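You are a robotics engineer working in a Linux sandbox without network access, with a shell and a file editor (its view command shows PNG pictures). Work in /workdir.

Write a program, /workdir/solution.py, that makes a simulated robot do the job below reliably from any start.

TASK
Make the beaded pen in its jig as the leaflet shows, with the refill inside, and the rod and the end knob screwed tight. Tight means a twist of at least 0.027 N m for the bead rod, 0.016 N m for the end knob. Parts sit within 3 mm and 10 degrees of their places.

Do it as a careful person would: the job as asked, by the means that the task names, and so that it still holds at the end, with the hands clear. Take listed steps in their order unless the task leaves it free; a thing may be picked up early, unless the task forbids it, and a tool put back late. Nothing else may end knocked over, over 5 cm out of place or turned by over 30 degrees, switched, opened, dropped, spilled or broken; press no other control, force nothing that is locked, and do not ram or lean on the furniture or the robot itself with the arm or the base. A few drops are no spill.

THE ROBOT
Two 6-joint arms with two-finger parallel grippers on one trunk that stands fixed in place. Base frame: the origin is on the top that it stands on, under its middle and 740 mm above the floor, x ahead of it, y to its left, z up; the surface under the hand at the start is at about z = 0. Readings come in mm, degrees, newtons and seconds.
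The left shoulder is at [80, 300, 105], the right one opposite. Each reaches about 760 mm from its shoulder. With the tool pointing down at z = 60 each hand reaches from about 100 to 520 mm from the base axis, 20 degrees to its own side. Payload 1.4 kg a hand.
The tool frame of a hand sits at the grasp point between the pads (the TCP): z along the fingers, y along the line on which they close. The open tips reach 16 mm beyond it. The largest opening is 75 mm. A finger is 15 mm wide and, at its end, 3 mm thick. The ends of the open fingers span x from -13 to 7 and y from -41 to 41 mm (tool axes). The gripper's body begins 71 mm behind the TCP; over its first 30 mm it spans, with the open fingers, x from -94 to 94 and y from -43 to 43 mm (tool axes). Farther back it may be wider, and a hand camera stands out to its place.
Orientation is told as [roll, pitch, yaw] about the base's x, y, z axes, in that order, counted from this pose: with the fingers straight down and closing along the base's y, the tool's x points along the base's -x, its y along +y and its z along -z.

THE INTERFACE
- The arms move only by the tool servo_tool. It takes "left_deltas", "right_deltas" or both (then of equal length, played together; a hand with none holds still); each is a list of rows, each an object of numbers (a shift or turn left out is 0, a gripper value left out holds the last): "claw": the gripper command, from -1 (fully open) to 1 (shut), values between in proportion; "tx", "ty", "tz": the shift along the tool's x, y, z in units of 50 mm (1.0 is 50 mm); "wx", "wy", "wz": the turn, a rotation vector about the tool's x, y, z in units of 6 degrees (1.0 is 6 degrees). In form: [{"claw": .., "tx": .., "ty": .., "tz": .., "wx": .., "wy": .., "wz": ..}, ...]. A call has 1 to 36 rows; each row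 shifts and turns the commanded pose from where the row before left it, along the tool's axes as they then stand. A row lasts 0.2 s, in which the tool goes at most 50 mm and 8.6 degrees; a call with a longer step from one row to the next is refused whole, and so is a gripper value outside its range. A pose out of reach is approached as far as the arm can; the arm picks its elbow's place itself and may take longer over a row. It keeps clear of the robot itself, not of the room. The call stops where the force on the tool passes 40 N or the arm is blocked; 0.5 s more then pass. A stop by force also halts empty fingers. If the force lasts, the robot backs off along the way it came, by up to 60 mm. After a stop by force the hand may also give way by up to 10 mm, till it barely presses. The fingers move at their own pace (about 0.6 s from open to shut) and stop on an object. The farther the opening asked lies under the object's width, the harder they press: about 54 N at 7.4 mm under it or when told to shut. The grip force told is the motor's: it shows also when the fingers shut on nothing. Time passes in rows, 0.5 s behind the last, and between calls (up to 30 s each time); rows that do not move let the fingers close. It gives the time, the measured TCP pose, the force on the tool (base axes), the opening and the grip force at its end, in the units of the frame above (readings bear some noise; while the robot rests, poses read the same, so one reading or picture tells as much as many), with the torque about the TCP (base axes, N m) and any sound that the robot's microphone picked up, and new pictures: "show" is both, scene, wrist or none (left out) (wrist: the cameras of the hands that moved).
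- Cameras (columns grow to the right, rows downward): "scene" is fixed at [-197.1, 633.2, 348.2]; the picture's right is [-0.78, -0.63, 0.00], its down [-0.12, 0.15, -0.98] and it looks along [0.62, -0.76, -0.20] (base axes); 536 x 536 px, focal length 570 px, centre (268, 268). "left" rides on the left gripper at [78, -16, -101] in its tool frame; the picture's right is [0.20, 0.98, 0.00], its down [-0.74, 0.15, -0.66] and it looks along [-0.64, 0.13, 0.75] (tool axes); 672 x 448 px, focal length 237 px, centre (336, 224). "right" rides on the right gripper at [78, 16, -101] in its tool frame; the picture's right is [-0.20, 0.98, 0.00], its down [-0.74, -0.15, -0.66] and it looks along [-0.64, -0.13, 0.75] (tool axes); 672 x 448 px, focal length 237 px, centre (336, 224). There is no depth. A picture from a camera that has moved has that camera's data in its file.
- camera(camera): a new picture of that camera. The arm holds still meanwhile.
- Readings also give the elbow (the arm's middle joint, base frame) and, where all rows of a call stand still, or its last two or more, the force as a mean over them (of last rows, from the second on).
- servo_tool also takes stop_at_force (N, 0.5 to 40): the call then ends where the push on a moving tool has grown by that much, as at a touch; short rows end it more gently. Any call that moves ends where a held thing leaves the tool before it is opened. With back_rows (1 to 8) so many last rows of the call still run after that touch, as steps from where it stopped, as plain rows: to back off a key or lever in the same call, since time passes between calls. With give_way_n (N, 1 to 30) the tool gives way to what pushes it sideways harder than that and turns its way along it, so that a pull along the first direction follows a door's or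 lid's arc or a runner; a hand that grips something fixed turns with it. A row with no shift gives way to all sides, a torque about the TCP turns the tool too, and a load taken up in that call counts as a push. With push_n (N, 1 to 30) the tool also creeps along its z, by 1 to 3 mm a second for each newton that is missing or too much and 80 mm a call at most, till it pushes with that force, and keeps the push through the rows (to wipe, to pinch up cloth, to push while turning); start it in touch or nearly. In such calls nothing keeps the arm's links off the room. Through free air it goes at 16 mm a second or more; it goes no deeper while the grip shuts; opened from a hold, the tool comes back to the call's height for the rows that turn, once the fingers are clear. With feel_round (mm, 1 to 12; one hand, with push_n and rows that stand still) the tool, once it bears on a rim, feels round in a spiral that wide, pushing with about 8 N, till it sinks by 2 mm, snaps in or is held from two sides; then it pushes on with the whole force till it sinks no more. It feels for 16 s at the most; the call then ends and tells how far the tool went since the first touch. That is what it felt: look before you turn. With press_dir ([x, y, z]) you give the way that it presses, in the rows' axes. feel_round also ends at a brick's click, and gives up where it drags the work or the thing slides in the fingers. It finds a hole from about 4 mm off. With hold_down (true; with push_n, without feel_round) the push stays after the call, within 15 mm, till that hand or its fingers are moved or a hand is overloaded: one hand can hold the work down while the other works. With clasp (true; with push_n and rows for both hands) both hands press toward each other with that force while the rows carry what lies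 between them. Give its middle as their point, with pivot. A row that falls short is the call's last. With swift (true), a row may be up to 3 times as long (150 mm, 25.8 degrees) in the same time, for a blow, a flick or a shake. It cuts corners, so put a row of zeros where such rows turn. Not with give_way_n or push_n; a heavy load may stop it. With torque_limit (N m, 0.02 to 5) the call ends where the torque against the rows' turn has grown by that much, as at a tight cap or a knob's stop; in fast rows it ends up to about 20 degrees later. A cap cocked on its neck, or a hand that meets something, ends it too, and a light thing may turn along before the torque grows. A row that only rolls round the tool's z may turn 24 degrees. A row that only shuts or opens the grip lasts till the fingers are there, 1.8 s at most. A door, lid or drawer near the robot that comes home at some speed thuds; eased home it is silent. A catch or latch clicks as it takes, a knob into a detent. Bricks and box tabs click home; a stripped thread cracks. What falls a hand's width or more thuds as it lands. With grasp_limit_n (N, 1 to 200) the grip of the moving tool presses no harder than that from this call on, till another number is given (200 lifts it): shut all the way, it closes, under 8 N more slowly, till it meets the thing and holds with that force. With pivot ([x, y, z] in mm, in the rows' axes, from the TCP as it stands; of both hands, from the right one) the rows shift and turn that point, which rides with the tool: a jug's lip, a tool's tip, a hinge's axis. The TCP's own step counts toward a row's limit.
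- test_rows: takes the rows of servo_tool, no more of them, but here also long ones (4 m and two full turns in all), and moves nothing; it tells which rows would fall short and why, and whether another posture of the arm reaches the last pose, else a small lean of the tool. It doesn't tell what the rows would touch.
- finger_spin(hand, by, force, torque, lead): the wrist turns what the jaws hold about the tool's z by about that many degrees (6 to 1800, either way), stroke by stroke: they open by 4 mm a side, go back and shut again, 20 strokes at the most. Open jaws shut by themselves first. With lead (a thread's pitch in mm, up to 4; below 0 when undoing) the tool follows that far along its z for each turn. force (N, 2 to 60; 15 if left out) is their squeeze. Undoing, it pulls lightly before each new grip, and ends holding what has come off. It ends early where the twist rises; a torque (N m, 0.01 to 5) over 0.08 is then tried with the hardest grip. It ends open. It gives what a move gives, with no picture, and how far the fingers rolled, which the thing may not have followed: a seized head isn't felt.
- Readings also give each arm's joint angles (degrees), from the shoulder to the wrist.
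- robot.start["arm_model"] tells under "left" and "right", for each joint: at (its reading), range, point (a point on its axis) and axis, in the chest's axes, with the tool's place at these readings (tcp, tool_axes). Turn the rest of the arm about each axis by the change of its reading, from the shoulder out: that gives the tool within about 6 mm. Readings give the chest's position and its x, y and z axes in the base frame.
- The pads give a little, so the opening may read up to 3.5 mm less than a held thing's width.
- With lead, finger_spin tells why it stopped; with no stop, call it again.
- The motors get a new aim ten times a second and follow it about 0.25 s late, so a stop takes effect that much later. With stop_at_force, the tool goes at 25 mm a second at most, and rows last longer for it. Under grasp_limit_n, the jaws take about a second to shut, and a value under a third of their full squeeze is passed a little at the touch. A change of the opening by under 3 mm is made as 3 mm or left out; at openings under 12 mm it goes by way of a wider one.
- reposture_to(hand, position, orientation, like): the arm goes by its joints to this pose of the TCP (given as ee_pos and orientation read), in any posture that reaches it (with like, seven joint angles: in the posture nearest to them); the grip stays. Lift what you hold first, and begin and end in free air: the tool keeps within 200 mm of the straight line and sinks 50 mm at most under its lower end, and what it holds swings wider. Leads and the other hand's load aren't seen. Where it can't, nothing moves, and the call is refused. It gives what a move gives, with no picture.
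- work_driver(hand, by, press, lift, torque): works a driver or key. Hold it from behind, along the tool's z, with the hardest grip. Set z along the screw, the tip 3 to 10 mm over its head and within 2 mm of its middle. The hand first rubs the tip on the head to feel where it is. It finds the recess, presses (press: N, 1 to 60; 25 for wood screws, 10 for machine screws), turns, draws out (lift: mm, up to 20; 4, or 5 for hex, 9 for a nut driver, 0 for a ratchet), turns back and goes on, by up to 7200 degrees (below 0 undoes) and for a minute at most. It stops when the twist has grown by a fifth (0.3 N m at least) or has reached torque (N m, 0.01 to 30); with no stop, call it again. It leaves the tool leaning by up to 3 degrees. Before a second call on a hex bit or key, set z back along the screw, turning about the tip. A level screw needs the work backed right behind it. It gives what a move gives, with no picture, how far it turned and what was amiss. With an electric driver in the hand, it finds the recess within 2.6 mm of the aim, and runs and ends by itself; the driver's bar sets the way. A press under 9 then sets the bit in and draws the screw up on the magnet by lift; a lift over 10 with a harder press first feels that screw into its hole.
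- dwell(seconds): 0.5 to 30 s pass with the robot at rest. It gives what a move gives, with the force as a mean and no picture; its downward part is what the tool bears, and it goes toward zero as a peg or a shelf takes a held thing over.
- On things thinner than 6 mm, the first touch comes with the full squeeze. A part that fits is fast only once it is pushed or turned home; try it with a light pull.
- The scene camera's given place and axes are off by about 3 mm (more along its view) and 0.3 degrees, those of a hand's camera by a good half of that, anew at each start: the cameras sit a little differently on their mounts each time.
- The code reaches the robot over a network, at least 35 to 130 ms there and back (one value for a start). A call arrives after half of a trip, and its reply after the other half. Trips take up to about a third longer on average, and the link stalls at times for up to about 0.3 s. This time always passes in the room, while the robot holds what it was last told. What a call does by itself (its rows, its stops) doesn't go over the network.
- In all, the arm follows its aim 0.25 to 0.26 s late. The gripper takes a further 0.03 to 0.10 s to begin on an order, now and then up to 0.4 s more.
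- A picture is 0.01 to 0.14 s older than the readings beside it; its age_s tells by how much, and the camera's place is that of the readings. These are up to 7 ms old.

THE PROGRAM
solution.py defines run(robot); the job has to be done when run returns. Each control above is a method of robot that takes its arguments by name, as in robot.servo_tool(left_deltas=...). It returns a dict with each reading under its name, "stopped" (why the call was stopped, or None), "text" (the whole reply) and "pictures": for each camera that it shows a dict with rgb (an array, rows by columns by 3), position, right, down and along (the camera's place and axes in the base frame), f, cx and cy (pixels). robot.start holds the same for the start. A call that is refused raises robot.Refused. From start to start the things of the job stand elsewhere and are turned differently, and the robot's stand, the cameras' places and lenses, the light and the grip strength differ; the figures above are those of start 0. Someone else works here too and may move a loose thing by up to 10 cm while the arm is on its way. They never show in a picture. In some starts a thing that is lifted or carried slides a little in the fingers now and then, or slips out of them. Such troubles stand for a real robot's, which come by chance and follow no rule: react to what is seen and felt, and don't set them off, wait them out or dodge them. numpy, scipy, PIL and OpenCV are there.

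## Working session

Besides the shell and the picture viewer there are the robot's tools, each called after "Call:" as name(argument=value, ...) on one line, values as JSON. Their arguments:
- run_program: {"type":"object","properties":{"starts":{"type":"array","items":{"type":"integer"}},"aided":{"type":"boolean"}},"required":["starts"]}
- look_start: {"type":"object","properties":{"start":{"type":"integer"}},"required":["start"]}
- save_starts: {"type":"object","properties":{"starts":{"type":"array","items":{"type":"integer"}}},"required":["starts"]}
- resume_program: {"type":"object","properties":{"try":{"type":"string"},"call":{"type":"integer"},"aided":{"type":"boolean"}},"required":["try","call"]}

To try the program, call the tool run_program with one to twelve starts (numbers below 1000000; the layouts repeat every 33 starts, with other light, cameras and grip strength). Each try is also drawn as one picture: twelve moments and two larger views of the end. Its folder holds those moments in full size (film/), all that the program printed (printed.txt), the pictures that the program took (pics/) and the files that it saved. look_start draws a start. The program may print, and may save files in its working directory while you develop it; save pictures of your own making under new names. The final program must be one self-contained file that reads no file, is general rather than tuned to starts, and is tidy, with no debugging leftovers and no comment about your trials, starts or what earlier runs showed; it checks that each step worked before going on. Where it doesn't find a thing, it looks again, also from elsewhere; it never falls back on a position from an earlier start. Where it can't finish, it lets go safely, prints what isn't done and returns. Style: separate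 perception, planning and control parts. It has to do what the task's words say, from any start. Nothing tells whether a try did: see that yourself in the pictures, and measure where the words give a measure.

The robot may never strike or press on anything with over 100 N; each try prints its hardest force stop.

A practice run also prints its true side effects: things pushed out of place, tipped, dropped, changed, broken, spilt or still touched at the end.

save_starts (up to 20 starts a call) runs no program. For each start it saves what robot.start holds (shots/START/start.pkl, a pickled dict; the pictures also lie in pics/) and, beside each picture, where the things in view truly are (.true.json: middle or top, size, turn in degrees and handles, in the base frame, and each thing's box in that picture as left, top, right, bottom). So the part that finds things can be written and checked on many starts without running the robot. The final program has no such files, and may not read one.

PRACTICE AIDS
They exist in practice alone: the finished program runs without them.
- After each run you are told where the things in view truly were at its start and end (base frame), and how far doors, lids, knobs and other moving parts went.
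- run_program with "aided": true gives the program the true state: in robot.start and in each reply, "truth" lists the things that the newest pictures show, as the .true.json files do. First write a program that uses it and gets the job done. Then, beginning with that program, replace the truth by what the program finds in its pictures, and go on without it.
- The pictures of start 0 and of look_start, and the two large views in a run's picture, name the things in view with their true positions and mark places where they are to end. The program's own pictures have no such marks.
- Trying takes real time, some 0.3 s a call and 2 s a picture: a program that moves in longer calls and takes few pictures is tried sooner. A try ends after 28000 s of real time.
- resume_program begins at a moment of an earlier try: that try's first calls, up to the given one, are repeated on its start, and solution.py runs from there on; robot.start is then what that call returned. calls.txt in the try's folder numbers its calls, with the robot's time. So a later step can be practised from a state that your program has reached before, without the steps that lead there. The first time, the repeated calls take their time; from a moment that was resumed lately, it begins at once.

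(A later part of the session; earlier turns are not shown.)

View /workdir/tmp/a.png

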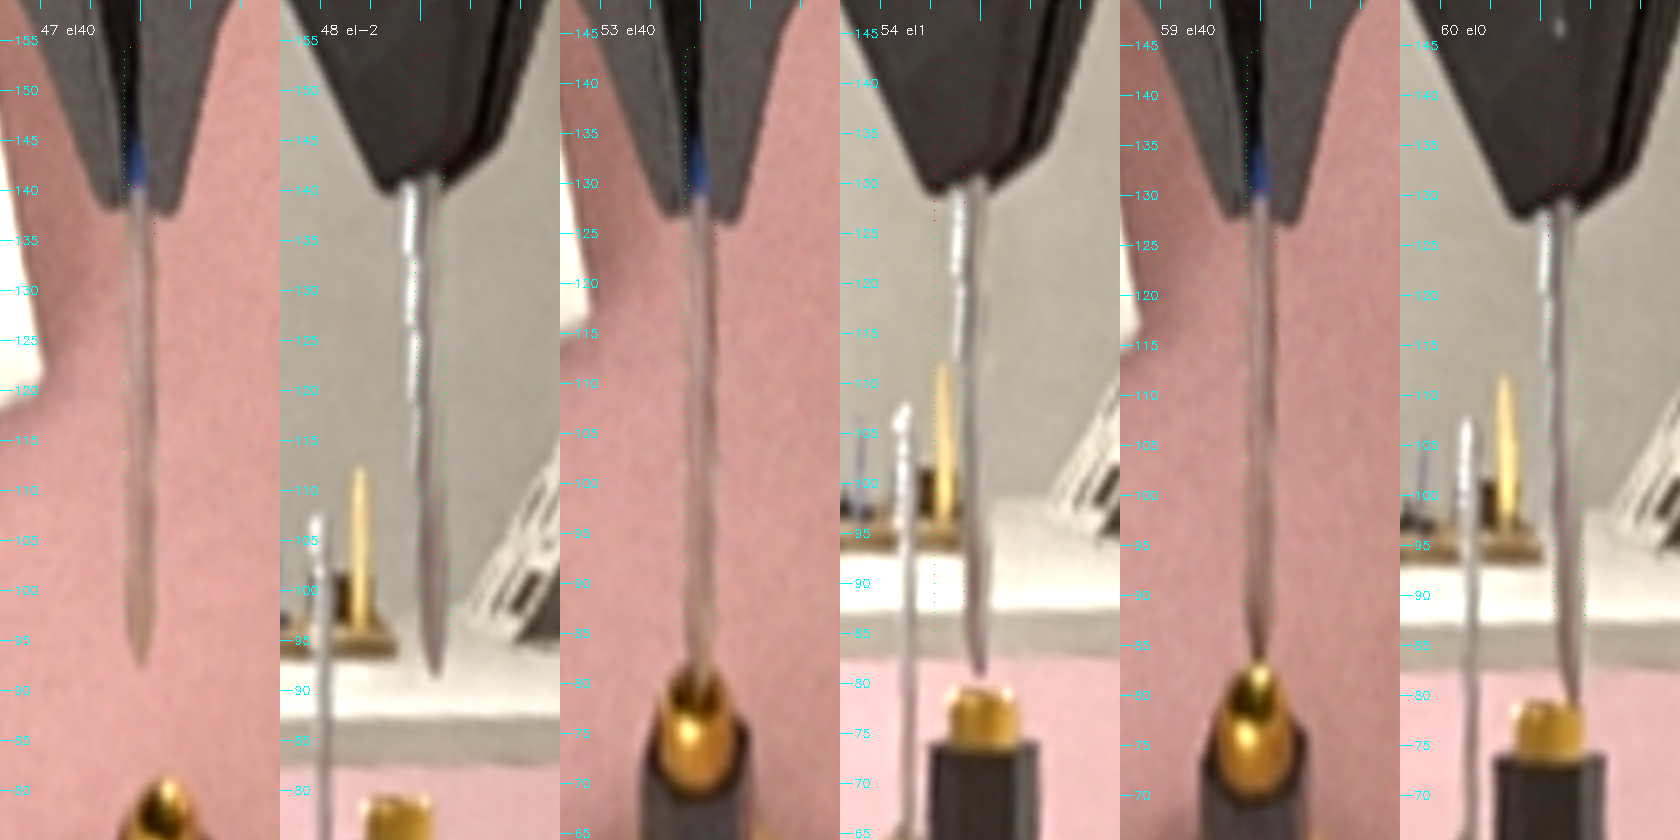

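```bash
cd /workdir && wc -l src/*.py && cat src/10_base.py src/20_models.py
```

```text
  144 src/10_base.py
  253 src/20_models.py
  335 src/30_view.py
  252 src/40_parts.py
  145 src/50_planning.py
  225 src/55_grasps.py
  164 src/60_arm.py
  163 src/70_job.py
 1681 total
"""Assembles the beaded pen in its jig: refill, bead rod, seven beads and the end knob.

Lengths are in mm and angles in degrees. The world frame is that of the work station:
its origin lies on the table under the middle of the jig and its axes run along the boards.

Perception  registers each picture to the boards' screws, which calibrates the arms, and
            measures parts by their outlines.
Planning    chooses grasps, viewpoints and paths that keep clear of everything known.
Control     moves the hands and carries out and checks the steps of the leaflet.
"""
import copy
from dataclasses import dataclass, field, replace

import cv2
import numpy as np
from scipy.ndimage import maximum_filter1d, minimum_filter1d
from scipy.spatial import ConvexHull
from scipy.spatial.transform import Rotation

# ======================================================================================
# Geometry
# ======================================================================================

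UP = np.array([0.0, 0.0, 1.0])
FINGERS_DOWN = np.diag([-1.0, 1.0, -1.0])


class Trouble(Exception):
    """A step did not go as it should."""


def unit(v):
    v = np.asarray(v, float)
    return v / np.linalg.norm(v, axis=-1, keepdims=True)


def turn(vector):
    """Rotation matrices from rotation vectors."""
    return Rotation.from_rotvec(np.array(vector, float), degrees=True).as_matrix()


def turn_vector(matrix):
    return Rotation.from_matrix(matrix).as_rotvec(degrees=True)


def angle_between(a, b):
    return np.degrees(np.arccos(np.clip(unit(a) @ unit(b), -1, 1)))


def wrap(angle):
    return (angle + 180) % 360 - 180


def heading(azimuth):
    return np.array([np.cos(np.radians(azimuth)), np.sin(np.radians(azimuth)), 0.0])


def azimuth_of(v):
    return np.degrees(np.arctan2(v[..., 1], v[..., 0]))


def frame(rotation=np.eye(3), position=(0, 0, 0)):
    rotation, position = np.asarray(rotation), np.asarray(position)
    pose = np.zeros(np.broadcast_shapes(rotation.shape[:-2], position.shape[:-1]) + (4, 4))
    pose[..., :3, :3], pose[..., :3, 3], pose[..., 3, 3] = rotation, position, 1
    return pose


def to_world(pose, points):
    return np.asarray(points, float) @ pose[:3, :3].T + pose[:3, 3]


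def to_local(pose, points):
    return (np.asarray(points, float) - pose[:3, 3]) @ pose[:3, :3]


def shifted(pose, shift):
    return frame(pose[..., :3, :3], pose[..., :3, 3] + shift)


def nearest_rotation(matrix):
    u, _, v = np.linalg.svd(matrix)
    return u @ v


def axes_along(axis):
    """A rotation whose third column is the given direction."""
    z = unit(axis)
    x = unit(np.cross([0, 1, 0] if abs(z[1]) < 0.9 else [1, 0, 0], z))
    return np.column_stack([x, np.cross(z, x), z])


def swing(start, goal):
    """The smallest rotations that take directions to others."""
    normal = np.cross(start, goal)
    sine = np.linalg.norm(normal, axis=-1, keepdims=True) + 1e-12
    return turn(normal / sine * np.degrees(np.arctan2(sine, (start * goal).sum(-1, keepdims=True))))


def turned_about(pose, point, vectors):
    """Poses that result from turning a pose about a point."""
    rotations = turn(vectors)
    return frame(rotations, point - rotations @ point) @ pose


def tool_pose(point, azimuth, lean, spot=(0, 0, 0)):
    """The pose that puts a spot of the tool at a point, with the fingers leaning towards an azimuth."""
    rotation = turn([0, 0, azimuth]) @ turn([0, -lean, 0]) @ FINGERS_DOWN
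    return frame(rotation, np.asarray(point, float) - rotation @ np.asarray(spot, float))


def pose_error(goal, pose):
    """Shift and turn from pose to goal, in world axes."""
    spin = goal[..., :3, :3] @ np.swapaxes(pose[..., :3, :3], -1, -2)
    return np.concatenate([goal[..., :3, 3] - pose[..., :3, 3], turn_vector(spin)], -1)


def between(start, goal, spot=(0, 0, 0), step=4.0):
    """Poses that carry a spot of the tool along a straight line from start to goal."""
    a, b = to_world(start, spot), to_world(goal, spot)
    spin = pose_error(goal, start)[3:]
    count = int(max(np.linalg.norm(b - a) / step, np.linalg.norm(spin) / (step / 2))) + 1
    share = np.arange(1, count + 1)[:, None] / count
    rotations = turn(share * spin) @ start[:3, :3]
    return frame(rotations, a + share * (b - a) - rotations @ np.asarray(spot, float))


def body_of_revolution(profile, sides=40):
    """Surface points of a part, from pairs of radius and height."""
    angles = np.linspace(0, 2 * np.pi, sides, endpoint=False)
    return np.array([[r * np.cos(a), r * np.sin(a), z] for r, z in profile for a in angles])


def grid_of(*runs):
    return np.stack(np.meshgrid(*runs, indexing="ij"), -1).reshape(-1, len(runs)).astype(float)


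def box_corners(low, high):
    return np.array([[x, y, z] for x in (low[0], high[0]) for y in (low[1], high[1]) for z in (low[2], high[2])], float)


ALL_ROUND = unit([v for v in grid_of(*[[-1, 0, 1]] * 3) if v.any()])


# ======================================================================================
# What the station, the parts and the hands are like
# ======================================================================================

BOARD_TOP = 8.0
BOARDS = [(0, 200, 40, 75), (0, 0, 40, 40), (0, -210, 72, 72)]  # middle and half sizes
SCREWS = np.array([[x + i * (a - 7), y + k * (b - 7), BOARD_TOP + 0.3]
                   for x, y, a, b in BOARDS for i in (-1, 1) for k in (-1, 1)])
PEGS = np.array([[x, y - 210] for x in (-45, 0, 45) for y in (-45, 0, 45)] + [[0, 245]], float)
PEG_RADIUS, PEG_TOP, PIN_TOP = 4.0, 17.0, 25.0
SLEEVE, SLEEVE_TOP = np.array([0.0, 155.0]), 30.0
ROD_STAND = np.array([0.0, 200.0])
SOCKET_TOP, BARREL_TOP = 44.0, 79.0
FAR = 40.0  # gaps wider than this are not told apart


def column_of_balls(radius, low, high, x=0.0, y=0.0):
    return np.array([[x, y, z, radius] for z in np.linspace(low, high, int((high - low) / max(radius, 3)) + 2)])


def ring_of_balls(reach, z, radius, x=0.0, y=0.0):
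    return np.array([np.r_[reach * heading(azimuth) + [x, y, z], radius] for azimuth in range(0, 360, 45)])


def board_rim(offset, height, count):
    run = np.linspace(-1, 1, count)
    return np.array([[x + i * (a + offset), y + k * (b + offset), height] for x, y, a, b in BOARDS
                     for t in run for s in (-1, 1) for i, k in ((t, s), (s, t))])


FIXTURES = np.vstack(
    [balls for x, y in PEGS for balls in (column_of_balls(PEG_RADIUS, 10, PEG_TOP - PEG_RADIUS, x, y),
                                          ring_of_balls(PEG_RADIUS - 1, PEG_TOP - 1, 1, x, y),
                                          column_of_balls(1.3, PEG_TOP + 2, PIN_TOP - 1.3, x, y))]
    + [np.pad(board_rim(-2, BOARD_TOP - 2, 20), ((0, 0), (0, 1)), constant_values=2),
       column_of_balls(9, 10, SLEEVE_TOP - 6, *SLEEVE), column_of_balls(17, 10, SOCKET_TOP - 10),
       column_of_balls(7, SOCKET_TOP, BARREL_TOP - 9)])


PEG_BODIES = [body_of_revolution(profile, 8) + np.r_[peg, 0] for peg in PEGS
              for profile in ([(PEG_RADIUS, BOARD_TOP), (PEG_RADIUS, PEG_TOP)], [(1, PEG_TOP), (1, PIN_TOP)])]


@dataclass(eq=False)
class Piece:
    """A convex piece about the z axis, from pairs of radius and height.

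    Its outline shows as far as it slopes towards the axis by no more than `ends`: 1 for all of it.
    """
    colour: str
    profile: list
    ends: float = 1.0

    def __post_init__(self):
        self.points = body_of_revolution(self.profile, 32)

    def raised(self, rise, ends=1.0):
        return Piece(self.colour, [(r, z + rise) for r, z in self.profile], min(ends, self.ends))


@dataclass(eq=False)
class Shape:
    """A round part: the pieces of its outline, balls that cover it, and where and how it is held."""
    name: str
    pieces: list
    balls: np.ndarray = None
    grip: float = 0.0
    width: float = 3.0
    is_ball: bool = False
    either_way_up: bool = False

    def __post_init__(self):
        self.colour = self.pieces[0].colour
        self.points = np.vstack([piece.points for piece in self.pieces])
        self.foot, self.height = self.points[:, 2].min(), np.ptp(self.points[:, 2])


@dataclass(eq=False)
class Part:
    """A shape at a place: in the world, or in the tool frame while a hand holds it."""
    shape: Shape
    place: np.ndarray
    axis: np.ndarray = field(default_factory=UP.copy)

    @property
    def pose(self):
        return frame(axes_along(self.axis), self.place)

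    def at(self, height):
        return self.place + height * self.axis

    def moved(self, pose):
        return Part(self.shape, to_world(pose, self.place), pose[:3, :3] @ self.axis)

    def balls(self):
        return np.column_stack([to_world(self.pose, self.shape.balls[:, :3]), self.shape.balls[:, 3]])


@dataclass
class Scene:
    """All that is known to stand about: the loose parts, the pen so far and the leaflet."""
    parts: list = field(default_factory=list)
    pen: Part = None
    leaflet: object = None

    def things(self):
        return self.parts + [self.pen] if self.pen else self.parts


def bead_shape(name, colour, radius, height):
    half_axis = height / 2 / np.sqrt(1 - (MOUTH / radius) ** 2)
    angles = np.linspace(-1, 1, 13) * np.arccos(MOUTH / radius)
    profile = list(zip(radius * np.cos(angles), half_axis * np.sin(angles)))
    return Shape(name + " bead", [Piece(colour, profile)], np.array([[0, 0, 0, radius]]), 0, 2 * radius, True, True)


def shaft(low, high):
    return Piece(None, [(ROD_RADIUS, low), (ROD_RADIUS, high)], ends=0.15)


MOUTH, ROD_RADIUS, ROD_LENGTH, CAP_HEIGHT, REFILL_LENGTH = 3.1, 1.5, 100.0, 16.5, 62.0
TEAL, PURPLE = bead_shape("teal", "teal", 8.0, 14.0), bead_shape("purple", "purple", 8.0, 14.0)
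YELLOW, PINK = bead_shape("yellow", "gold", 8.0, 14.0), bead_shape("pink", "pink", 10.4, 20.0)
OTHER = bead_shape("other", "grey", 8.0, 14.0)
SPACER = Shape("spacer bead", [Piece("gold", [(6.0, -2.5), (6.0, 2.5)])], ring_of_balls(3.6, 0, 2.5),
               width=12, either_way_up=True)
KNOB = Shape("end knob", [Piece("gold", [(6.0, -6.5), (6.0, 2.5), (5.2, 4.9), (3.3, 6.5)])],
             np.vstack([ring_of_balls(3, -3.5, 3), [0, 0, 0.5, 6]]), grip=-1.5, width=12)
CAP = Piece("gold", [(7.0, 0.0), (7.0, 15.0), (6.0, CAP_HEIGHT)])
ROD = Shape("bead rod", [CAP, shaft(22, ROD_LENGTH - 2)],
            np.vstack([column_of_balls(7, 7, 10), column_of_balls(1.6, 18, ROD_LENGTH - 1.5)]), grip=45)
PLUG = Piece("blue", [(1.5, 49.5), (1.5, REFILL_LENGTH)])
REFILL = Shape("refill", [PLUG, Piece(None, [(0.4, 0.0), (1.5, 4.0), (1.5, 49.0)], ends=0.15)],
               column_of_balls(1.6, 1.6, REFILL_LENGTH - 1.5), grip=56)
NECK = Piece("gold", [(3.5, 74.8), (3.5, BARREL_TOP - 0.4), (3.1, BARREL_TOP)])
BARREL_PIVOT = np.array([0.0, 0.0, 26.0])  # the barrel sits loosely in its jig and rocks about this point
REFILL_SEAT, ROD_SEAT = 23.0, 74.0
ROD_TOP = ROD_SEAT + ROD_LENGTH
BEAD_ORDER = [TEAL, SPACER, PINK, SPACER, YELLOW, SPACER, PURPLE]
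LEAFLET = np.array([[x, y, z] for y in (-210, 210) for x, z in ((0, 0), (0, 6), (135, 265), (193, 0))], float)


def pen_with(stack, axis=UP):
    """The pen as one part, from the shapes on the barrel and the heights of their origins."""
    pieces = [NECK] + [PLUG.raised(REFILL_SEAT, 0.15)] * len(stack)
    if len(stack) > 1:
        pieces = [shape.pieces[0].raised(height, 0.6) for shape, height in stack[1:]]
        level = pieces[-1].points[:, 2].max()
        pieces += [shaft(level + 1, ROD_TOP - 1)] * (stack[-1][0] is not KNOB)
    balls = np.vstack([[0, 0, 75, 4]] + [shape.balls + [0, 0, height, 0] for shape, height in stack])
    shape = Shape("pen", [piece.raised(-BARREL_PIVOT[2]) for piece in pieces], balls - np.r_[BARREL_PIVOT, 0])
    return Part(shape, BARREL_PIVOT, axis)


FINGER_APEX = np.array([6.4, 1.5, 15.3])
FINGER_PIECES = [  # corners of one finger, with y counted outwards from its pad
    np.array([[7, 0, 16], [7, 3, 16], [-6, 0, 16], [-6, 3, 16],
              [7, 1.3, -12], [7, 7, -12], [-31, 1.3, -12], [-31, 7, -12]], float),
    np.array([[7, 1.3, -12], [7, 7, -12], [-31, 1.3, -12], [-31, 7, -12], [7, 3, -50], [7, 24, -50],
              [-68, 3, -46], [-68, 24, -46], [7, 3, -66], [7, 24, -66], [-68, 3, -66], [-68, 24, -66]], float),
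    box_corners([-100, 3, -80], [-60, 24, -48])]
HAND_PIECES = [
    box_corners([-98, -47, -98], [8, 47, -66]),
    box_corners([-76, -32, -190], [-12, 32, -95]),
    box_corners([-15, -22, -125], [80, 22, -103]),
    box_corners([68, -36, -132], [106, 36, -92])]


def hand_pieces(opening):
    """The convex pieces of a hand in its tool frame, fingers first."""
    return [(piece + [0, opening / 2, 0]) * [1, side, 1] for piece in FINGER_PIECES for side in (-1, 1)] + HAND_PIECES


def hand_balls(opening):
    """Balls that cover a hand in its tool frame."""
    half = np.array([[0, opening / 2, 8, 11], [-10, opening / 2 + 3, -10, 20], [-28, opening / 2 + 10, -40, 38],
                     [-20, 20, -80, 42], [-72, 20, -76, 44]], float)
    middle = [[-44, 0, -130, 42], [-44, 0, -170, 42], [30, 0, -114, 30], [88, 0, -112, 42]]
    return np.vstack([half, half * [1, -1, 1, 1], middle])


def surface_under(points):
    """Height of the table or board at some places."""
    boards = np.array(BOARDS)
    return BOARD_TOP * (np.abs(np.asarray(points)[..., None, :2] - boards[:, :2]) < boards[:, 2:]).all(-1).any(-1)


class Chain:
    """The kinematics of one arm as its motors tell them, in the base frame."""
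    JOINTS = [0, 1, 3, 4, 5, 6]

    def __init__(self, reading, side):
        model = reading["arm_model"][side]
        chest = np.round(reading["chest position"])
        self.zero = np.array(model["at"])[self.JOINTS]
        self.low, self.high = np.array(model["range"])[self.JOINTS].T
        self.points = np.array(model["point"])[self.JOINTS] + chest
        self.axes = unit(np.array(model["axis"])[self.JOINTS])
        self.tool = frame(nearest_rotation(np.array(model["tool_axes"]).T), np.array(model["tcp"]) + chest)
        self.skews = np.cross(np.eye(3)[None], self.axes[:, None])

    def forward(self, joints):
        """Tool poses, joint points and joint axes for rows of joint angles."""
        angles = np.radians(np.atleast_2d(joints) - self.zero)[..., None, None]
        rotations = np.eye(3) + np.sin(angles) * self.skews + (1 - np.cos(angles)) * (self.skews @ self.skews)
        links = frame(rotations, self.points - np.einsum("njab,jb->nja", rotations, self.points))
        for k in range(1, 6):
            links[:, k] = links[:, k - 1] @ links[:, k]
        points = np.einsum("njab,jb->nja", links[..., :3, :3], self.points) + links[..., :3, 3]
        return links[:, 5] @ self.tool, points, np.einsum("njab,jb->nja", links[..., :3, :3], self.axes)

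    def pose(self, joints):
        return self.forward(joints)[0][0]

    def jacobian(self, joints):
        poses, points, axes = self.forward(joints)
        shifts = np.radians(np.cross(axes, poses[:, None, :3, 3] - points))
        return poses, np.swapaxes(np.concatenate([shifts, axes], -1), 1, 2)

    def inverse(self, goals, joints):
        """Joint angles for a row of poses, and which of them were reached."""
        joints = np.broadcast_to(joints, (len(goals), 6)).astype(float)
        weight = np.array([1, 1, 1, 4, 4, 4.0])
        for _ in range(30):
            poses, jacobian = self.jacobian(joints)
            error, jacobian = pose_error(goals, poses) * weight, jacobian * weight[:, None]
            if np.abs(error).max() < 1e-3:
                break
            transposed = np.swapaxes(jacobian, 1, 2)
            step = np.linalg.solve(transposed @ jacobian + 0.01 * np.eye(6), transposed @ error[..., None])[..., 0]
            step *= 30 / np.maximum(30, np.abs(step).max(1, keepdims=True))
            joints = np.clip(joints + step, self.low - 10, self.high + 10)
        return joints, np.abs(error).max(1) < 0.02

    def spare(self, joints):
        """How far the joint nearest to its end is from it."""
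        return np.minimum(joints - self.low, self.high - joints).min(-1)

    def read(self, reading, side):
        """Joint angles that agree best with both the joint and the pose readings."""
        joints = np.array(reading[side + "_joint angles"])[self.JOINTS]
        poses, jacobian = self.jacobian(joints)
        weight = np.array([0.4, 0.4, 0.4, 0.7, 0.7, 0.7])
        rows = np.vstack([jacobian[0] * weight[:, None], np.eye(6)])
        error = np.r_[pose_error(read_pose(reading, side), poses[0]) * weight, np.zeros(6)]
        return joints + np.linalg.lstsq(rows, error, rcond=None)[0]


def read_pose(reading, side):
    rotation = Rotation.from_euler("xyz", reading[side + "_orientation"], degrees=True).as_matrix()
    return frame(rotation @ FINGERS_DOWN, reading[side + "_ee_pos"])
```

```bash
cd /workdir && cat src/30_view.py
```

```text
# ======================================================================================
# Perception: pictures and the calibration of the arms
# ======================================================================================

class View:
    """One picture with the pose of its camera in the world."""

    def __init__(self, picture, pose, tint=(0, 0)):
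        self.rgb = picture["rgb"].astype(np.float32)
        self.tint = tint
        self.focal = picture["f"]
        self.middle = np.array([picture["cx"] - 0.5, picture["cy"] - 0.5])
        self.pose = pose
        self.hidden, self.screens = np.zeros(self.rgb.shape[:2], np.uint8), []
        self.joints = self.slack = self.tool = None
        self.screws = 0

    @property
    def eye(self):
        return self.pose[:3, 3]

    def behind(self, screens):
        """The same view with other convex bodies hiding parts of it."""
        view = copy.copy(self)
        view.hidden, view.screens = np.zeros_like(self.hidden), []
        for corners in screens:
            view.hide(corners)
        return view

    def up_to(self, place, bodies):
        """The same view with those bodies as further screens that stand between the camera and a place."""
        sight = unit((place - self.eye)[:2])
        return self.behind(self.screens + [body for body in bodies if -70 < (body.mean(0) - place)[:2] @ sight < -4])

    def between_fingers(self, tool):
        """The same view without the screens that lie beyond the middle plane of a hand."""
        side = np.sign(to_local(tool, self.eye)[1])
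        return self.behind([corners for corners in self.screens if (side * to_local(tool, corners)[:, 1]).max() > 0])

    def project(self, points):
        local = to_local(self.pose, points)
        return self.middle + self.focal * local[..., :2] / np.maximum(local[..., 2:], 1e-3)

    def depth(self, points):
        return to_local(self.pose, points)[..., 2]

    def ray(self, pixels):
        flat = (np.asarray(pixels, float) - self.middle) / self.focal
        return unit(np.concatenate([flat, np.ones_like(flat[..., :1])], -1) @ self.pose[:3, :3].T)

    def on_level(self, pixel, height):
        ray = self.ray(pixel)
        return self.eye + ray * (height - self.eye[2]) / min(ray[2], -1e-3)

    def sample(self, pixels, image=None, method=cv2.INTER_CUBIC):
        pixels = np.clip(pixels, -10, 2000).astype(np.float32)
        grid = pixels.reshape(-1, pixels.shape[-2], 2)
        values = cv2.remap(self.rgb if image is None else image, grid, None, method, borderMode=cv2.BORDER_REPLICATE)
        return values.reshape(pixels.shape[:-1] + values.shape[2:])

    def open_at(self, pixels, border=2):
        """Which pixels lie in the picture and are not behind a hand."""
        height, width = self.hidden.shape
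        inside = ((pixels >= border) & (pixels <= np.array([width, height]) - 1 - border)).all(-1)
        index = np.clip(np.round(pixels), 0, [width - 1, height - 1]).astype(int)
        return inside & (self.hidden[index[..., 1], index[..., 0]] == 0)

    def sees(self, points, border=2):
        return self.open_at(self.project(points), border) & (self.depth(points) > 20)

    def hide(self, corners, margin=2):
        """Marks the picture of a convex body as hidden."""
        self.screens.append(corners)
        if self.depth(corners).min() > 5:
            hull = cv2.convexHull(np.round(np.clip(self.project(corners), -5000, 5000)).astype(np.int32))
            cv2.fillConvexPoly(self.hidden, hull, 1)
            cv2.polylines(self.hidden, [hull], True, 1, 2 * margin - 1)


COLOURS = {  # redness and yellowness, counted from those of the table
    "table": [(0, 0)], "wood": [(-0.06, 0.36)], "grey": [(-0.24, 0.03)], "teal": [(-1.0, 0.03)],
    "gold": [(-0.06, 1.07), (0.0, 0.8), (0.25, 1.05), (0.35, 0.75)], "purple": [(0.12, -0.6)],
    "pink": [(0.3, -0.23)], "blue": [(-0.6, -0.6)]}
COLOUR_NAMES = np.array([name for name, shades in COLOURS.items() for _ in shades])
COLOUR_SHADES = np.array([shade for shades in COLOURS.values() for shade in shades], np.float32)


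def chroma(rgb):
    """Redness and yellowness, as logarithms that do not depend on brightness."""
    return -np.diff(np.log(np.maximum(rgb, 0) + 8), axis=-1)


def table_tint(picture):
    """The chroma of the table, which fills most of the first picture above the fingers."""
    shades = chroma(cv2.GaussianBlur(picture["rgb"].astype(np.float32), (0, 0), 1.0))[:170].reshape(-1, 2)
    return np.median(shades[(shades[:, 0] > 0.15) & (shades[:, 1] < 0.2)], 0)


def colour_distances(view, rgb):
    return np.linalg.norm((chroma(rgb) - view.tint)[..., None, :] - COLOUR_SHADES, axis=-1)


def colour_names(view, rgb):
    return COLOUR_NAMES[colour_distances(view, rgb).argmin(-1)]


def wood_map(view):
    """From 1 on the boards to -1 on the table, and 0 behind the hand."""
    redness, yellowness = np.moveaxis(chroma(cv2.GaussianBlur(view.rgb, (0, 0), 1.0)) - view.tint, -1, 0)
    wood = np.clip((yellowness - 0.15) / 0.1, -1, 1)
    table = (np.abs(yellowness) < 0.15) & (np.abs(redness) < 0.15)
    return (np.where((wood > 0) | table, wood, -0.3) * (view.hidden == 0)).astype(np.float32)


ON_BOARDS = np.vstack([board_rim(-5, BOARD_TOP, 8), board_rim(-18, BOARD_TOP, 4)])
BESIDE_BOARDS = np.vstack([board_rim(7, 2, 8), board_rim(20, 0, 4)])


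def best_board_match(view, poses, cost=0.0):
    """The camera pose, of those given, from which the boards would look most as they do."""
    wood = wood_map(view)
    points = np.vstack([ON_BOARDS, BESIDE_BOARDS])
    local = (points - poses[:, None, :3, 3]) @ poses[:, :3, :3]
    pixels = view.middle + view.focal * local[..., :2] / np.maximum(local[..., 2:], 1e-3)
    value = view.sample(pixels, wood, cv2.INTER_NEAREST) * view.open_at(pixels)
    on, beside = value[:, :len(ON_BOARDS)], value[:, len(ON_BOARDS):]
    score = np.minimum(on, 2 * on).sum(1) + np.minimum(-0.3 * beside, -2 * beside).sum(1) - cost
    return int(score.argmax())


def find_station(view):
    """The rough pose of the station in the frame in which the view's pose is given."""
    best = np.array([320.0, 0.0, 0.0])
    for runs in ((np.arange(-140, 141, 14), np.arange(-280, 281, 14), np.arange(-18, 19, 6)),
                 (np.arange(-15, 16, 3), np.arange(-15, 16, 3), np.arange(-6, 6.1, 1.5))):
        trials = best + grid_of(*runs)
        stations = frame(turn(trials[:, 2:] * UP), trials * [1, 1, 0])
        index = best_board_match(view, np.linalg.inv(stations) @ view.pose, 0.5 * np.abs(trials[:, 2]))
        best = trials[index]
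    return stations[index]


def peak_offset(before, at, after):
    """Where a parabola through three neighbouring samples has its top."""
    return np.clip((before - after) / np.minimum(2 * (before - 2 * at + after), -1e-9), -0.5, 0.5)


def find_screws(view, reach):
    """Indices and pixels of the screws found within reach of where the view expects them."""
    step = 0.5
    ring = np.hypot(*np.meshgrid(*[np.arange(-6, 6.1, step)] * 2))
    disc = (ring < 6.1).astype(np.float32)
    pattern = np.clip((ring - 3.5) / 1.5 + 0.5, 0, 1).astype(np.float32)
    pattern = (pattern - (pattern * disc).sum() / disc.sum()) * disc
    pattern /= np.linalg.norm(pattern)
    run = np.arange(-reach - 6, reach + 6.1, step)
    patch = np.stack([*np.meshgrid(run, run), np.zeros((len(run), len(run)))], -1)
    found, pixels = [], []
    for index, screw in enumerate(SCREWS):
        sight = view.eye - screw
        if sight[2] < 0.25 * np.linalg.norm(sight) or not view.sees(screw + box_corners([-4, -4, 0], [4, 4, 0])).all():
            continue
        colours = view.sample(view.project(screw + patch))
        tint = colours[..., :2].mean(-1) - colours[..., 2]
        mean = cv2.matchTemplate(tint, disc, cv2.TM_CCORR) / disc.sum()
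        spread = cv2.matchTemplate(tint * tint, disc, cv2.TM_CCORR) - disc.sum() * mean ** 2
        match = cv2.matchTemplate(tint, pattern, cv2.TM_CCORR) / np.sqrt(np.maximum(spread, 1) + 9 * disc.sum())
        match[mean < 0.45 * np.percentile(tint, 90)] = 0
        row, column = np.unravel_index(match.argmax(), match.shape)
        if match[row, column] > 0.7 and 0 < min(row, column) and max(row, column) < len(match) - 1:
            spot = np.array([column + peak_offset(*match[row, column - 1:column + 2]),
                             row + peak_offset(*match[row - 1:row + 2, column])]) * step - reach
            found.append(index)
            pixels.append(view.project(screw + np.r_[spot, 0]))
    return np.array(found, int), np.array(pixels).reshape(-1, 2)


def find_fingertip(view, across):
    """The end of a finger on the plane of its front face; the view's pose is in the tool frame."""
    step = 0.2
    y, z = np.meshgrid(np.arange(across - 7, across + 7, step), np.arange(24, 0, -step))
    grey = view.sample(view.project(np.stack([np.full_like(y, 7.0), y, z], -1)))[..., 0]
    behind, finger = np.median(grey[:20]), np.percentile(grey[-30:], 15)
    if grey[:20].std() > 0.1 * behind or finger > 0.7 * behind:
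        return None
    _, labels, stats, _ = cv2.connectedComponentsWithStats((grey < (behind + finger) / 2).astype(np.uint8))
    mask = labels == 1 + stats[1:, cv2.CC_STAT_AREA].argmax()
    width = mask.sum(1) * step
    row = int(np.argmax(width >= 1.2))
    if not 10 < row < len(width) - 16 or not 2.0 < width[row + 15] < 7.0:
        return None
    end = z[row, 0] + step * (width[row] - 1.2) / (width[row] - width[row - 1])
    return np.array([7.0, y[row + 2:row + 8][mask[row + 2:row + 8]].mean(), end])


def camera_on_tool(picture, tool, opening):
    """The camera's pose in the tool frame as told, and as the two fingertips show it (or None)."""
    axes = nearest_rotation(np.column_stack([picture["right"], picture["down"], picture["along"]]))
    told = np.linalg.inv(tool) @ frame(axes, picture["position"])
    view = View(picture, told)
    tips = [find_fingertip(view, side * (opening / 2 + 0.5)) for side in (-1, 1)]
    if tips[0] is None or tips[1] is None:
        return told, None
    scale = (opening + 2 * FINGER_APEX[1]) / (tips[1][1] - tips[0][1])
    eye = FINGER_APEX * [1, 0, 1] - scale * (np.mean(tips, 0) - view.eye)
    return told, frame(told[:3, :3], eye) if np.linalg.norm(eye - view.eye) < 8 else None


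class Calibration:
    """A Kalman filter for where a hand truly is, given the angles of its motors.

    Its state holds the shift and turn of the arm's foot, an offset and a gain for each joint,
    a shift and turn of the tool, and a passing error for each joint that fades as the arm moves.
    """
    PRIOR = np.r_[0, 0, -5, 0, -1.1, 0, np.zeros(24)]
    SPREAD = np.r_[20, 20, 5, 0.5, 0.5, 3, 1.5, 1.5, 1.5, 1.5, 2, 3, 0.3, 0.4, 0.4, 0.6, 0.6, 0.3,
                   2, 1, 2.5, 0.3, 0.3, 0.3, [0.07] * 6]
    USUAL_JOINTS = np.array([35, 10, 85, 65, 90, 0])
    BACKLASH = np.array([0.12, 0, 0, 0, 0.04, 0.04])

    def __init__(self, chain):
        self.chain = chain
        self.placement = np.eye(4)
        self.mount = None
        self.joints, self.slack = chain.zero.copy(), np.zeros(6)
        self.reset()

    def reset(self):
        self.state, self.covariance = self.PRIOR.copy(), np.diag(self.SPREAD ** 2)
        self.seen_at = None

    def follow(self, joints):
        self.slack = np.clip(self.slack - (joints - self.joints), -self.BACKLASH, self.BACKLASH)
        self.joints = joints

    def foot(self, state):
        pivot = self.chain.points[0] * [1, 1, 0]
        rotation = turn(state[..., 3:6])
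        return self.placement @ frame(rotation, state[..., :3] + pivot - rotation @ pivot)

    def link_angles(self, joints, state, slack):
        gain = state[..., 12:18] * np.radians(joints - self.USUAL_JOINTS)
        return joints + state[..., 6:12] + gain + state[..., 24:30] + slack

    def tools(self, joints, state=None, slack=None):
        """True tool poses for rows of motor angles, or for rows of states."""
        state = self.state if state is None else state
        angles = self.link_angles(joints, state, self.slack if slack is None else slack)
        return self.foot(state) @ self.chain.forward(angles)[0] @ frame(turn(state[..., 21:24]), state[..., 18:21])

    def skeleton(self, joints):
        """The true places of the joints for rows of motor angles."""
        return to_world(self.foot(self.state), self.chain.forward(self.link_angles(joints, self.state, self.slack))[1])

    def motors(self, goals, guess):
        """Motor angles that bring the tool to true poses, and which poses can be reached."""
        tip = frame(turn(self.state[21:24]), self.state[18:21])
        angles, reached = self.chain.inverse(np.linalg.inv(self.foot(self.state)) @ goals @ np.linalg.inv(tip), guess)
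        joints = angles.copy()
        for _ in range(3):
            joints += angles - self.link_angles(joints, self.state, self.slack)
        return joints, reached

    def age(self, joints):
        if self.seen_at is not None:
            travel = np.abs(joints - self.seen_at).max()
            keep = np.r_[np.ones(24), np.full(6, np.exp(-travel / 25))]
            fresh = self.SPREAD ** 2 * (1 - keep ** 2)
            fresh[24:] += np.array([0.04, 0.015, 0.015, 0.015, 0.02, 0.02]) ** 2 * min(travel / 0.5, 1)
            self.state = self.state * keep
            self.covariance = self.covariance * np.outer(keep, keep) + np.diag(fresh)
        self.seen_at = joints

    def linearise(self, view, points, state):
        """Where a view should show some points, and how that changes with the state."""
        states = state + np.vstack([np.zeros(30), 0.01 * np.eye(30)])
        cameras = self.tools(view.joints, states, view.slack) @ self.mount
        local = (points - cameras[:, None, :3, 3]) @ cameras[:, :3, :3]
        pixels = (view.middle + view.focal * local[..., :2] / local[..., 2:]).reshape(31, -1)
        return pixels[0], (pixels[1:] - pixels[0]).T / 0.01

    def absorb(self, view, reach, about=None):
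        """The state and covariance after a search for screws in a view, and how many of them fit."""
        found, pixels = find_screws(view, reach)
        good = np.ones(len(found), bool)
        while good.any():
            state = self.state if about is None else about
            for _ in range(3 if about is None else 1):
                expected, slope = self.linearise(view, SCREWS[found[good]], state)
                surprise = pixels[good].ravel() - expected - slope @ (self.state - state)
                weight = np.linalg.inv(slope @ self.covariance @ slope.T + 0.2 ** 2 * np.eye(len(surprise)))
                gain = self.covariance @ slope.T @ weight
                state = self.state + gain @ surprise
            misfit = (np.abs(weight @ surprise) / np.sqrt(np.diag(weight))).reshape(-1, 2).max(1)
            if misfit.max() < 4:
                covariance = self.covariance - gain @ slope @ self.covariance
                return state, (covariance + covariance.T) / 2, int(good.sum())
            good[np.flatnonzero(good)[misfit.argmax()]] = False
        return self.state, self.covariance, 0

    def place(self, view, state):
        view.tool = self.tools(view.joints, state, view.slack)[0]
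        view.pose = view.tool @ self.mount

    def register(self, view):
        """Learns from the screws in a picture just taken, and sets the picture's pose."""
        self.age(view.joints)
        self.place(view, self.state)
        slope = self.linearise(view, to_world(view.pose, [[-120, -80, 220], [120, -80, 220]]), self.state)[1]
        doubt = np.sqrt(np.diag(slope @ self.covariance @ slope.T).max())
        if doubt > 3:
            swings = grid_of(*[np.arange(-6, 6.1, 1.0)] * 3)
            poses = view.pose @ frame(turn(swings))
            view.pose = poses[best_board_match(view, poses, 0.1 * (swings ** 2).sum(1))]
        for reach in (9, 6, 3) if doubt > 1.5 else (4,):
            state, covariance, count = self.absorb(view, reach)
            self.place(view, state)
        if count >= (5 if doubt > 8 else 3 if doubt > 3 else 1):
            self.state, self.covariance, view.screws = state, covariance, count
        self.place(view, self.state)

    def rework(self, views):
        """Goes through the views again, knowing roughly where each was taken, and sets their poses."""
        about = np.r_[self.state[:24], np.zeros(6)]
        self.reset()
        for learning in (True, False):
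            learnt = self.state, self.covariance, self.seen_at
            for view in views:
                self.age(view.joints)
                self.place(view, about)
                self.state, self.covariance, view.screws = self.absorb(view, 6, about if learning else None)
                self.place(view, self.state)
        self.state, self.covariance, self.seen_at = learnt
```

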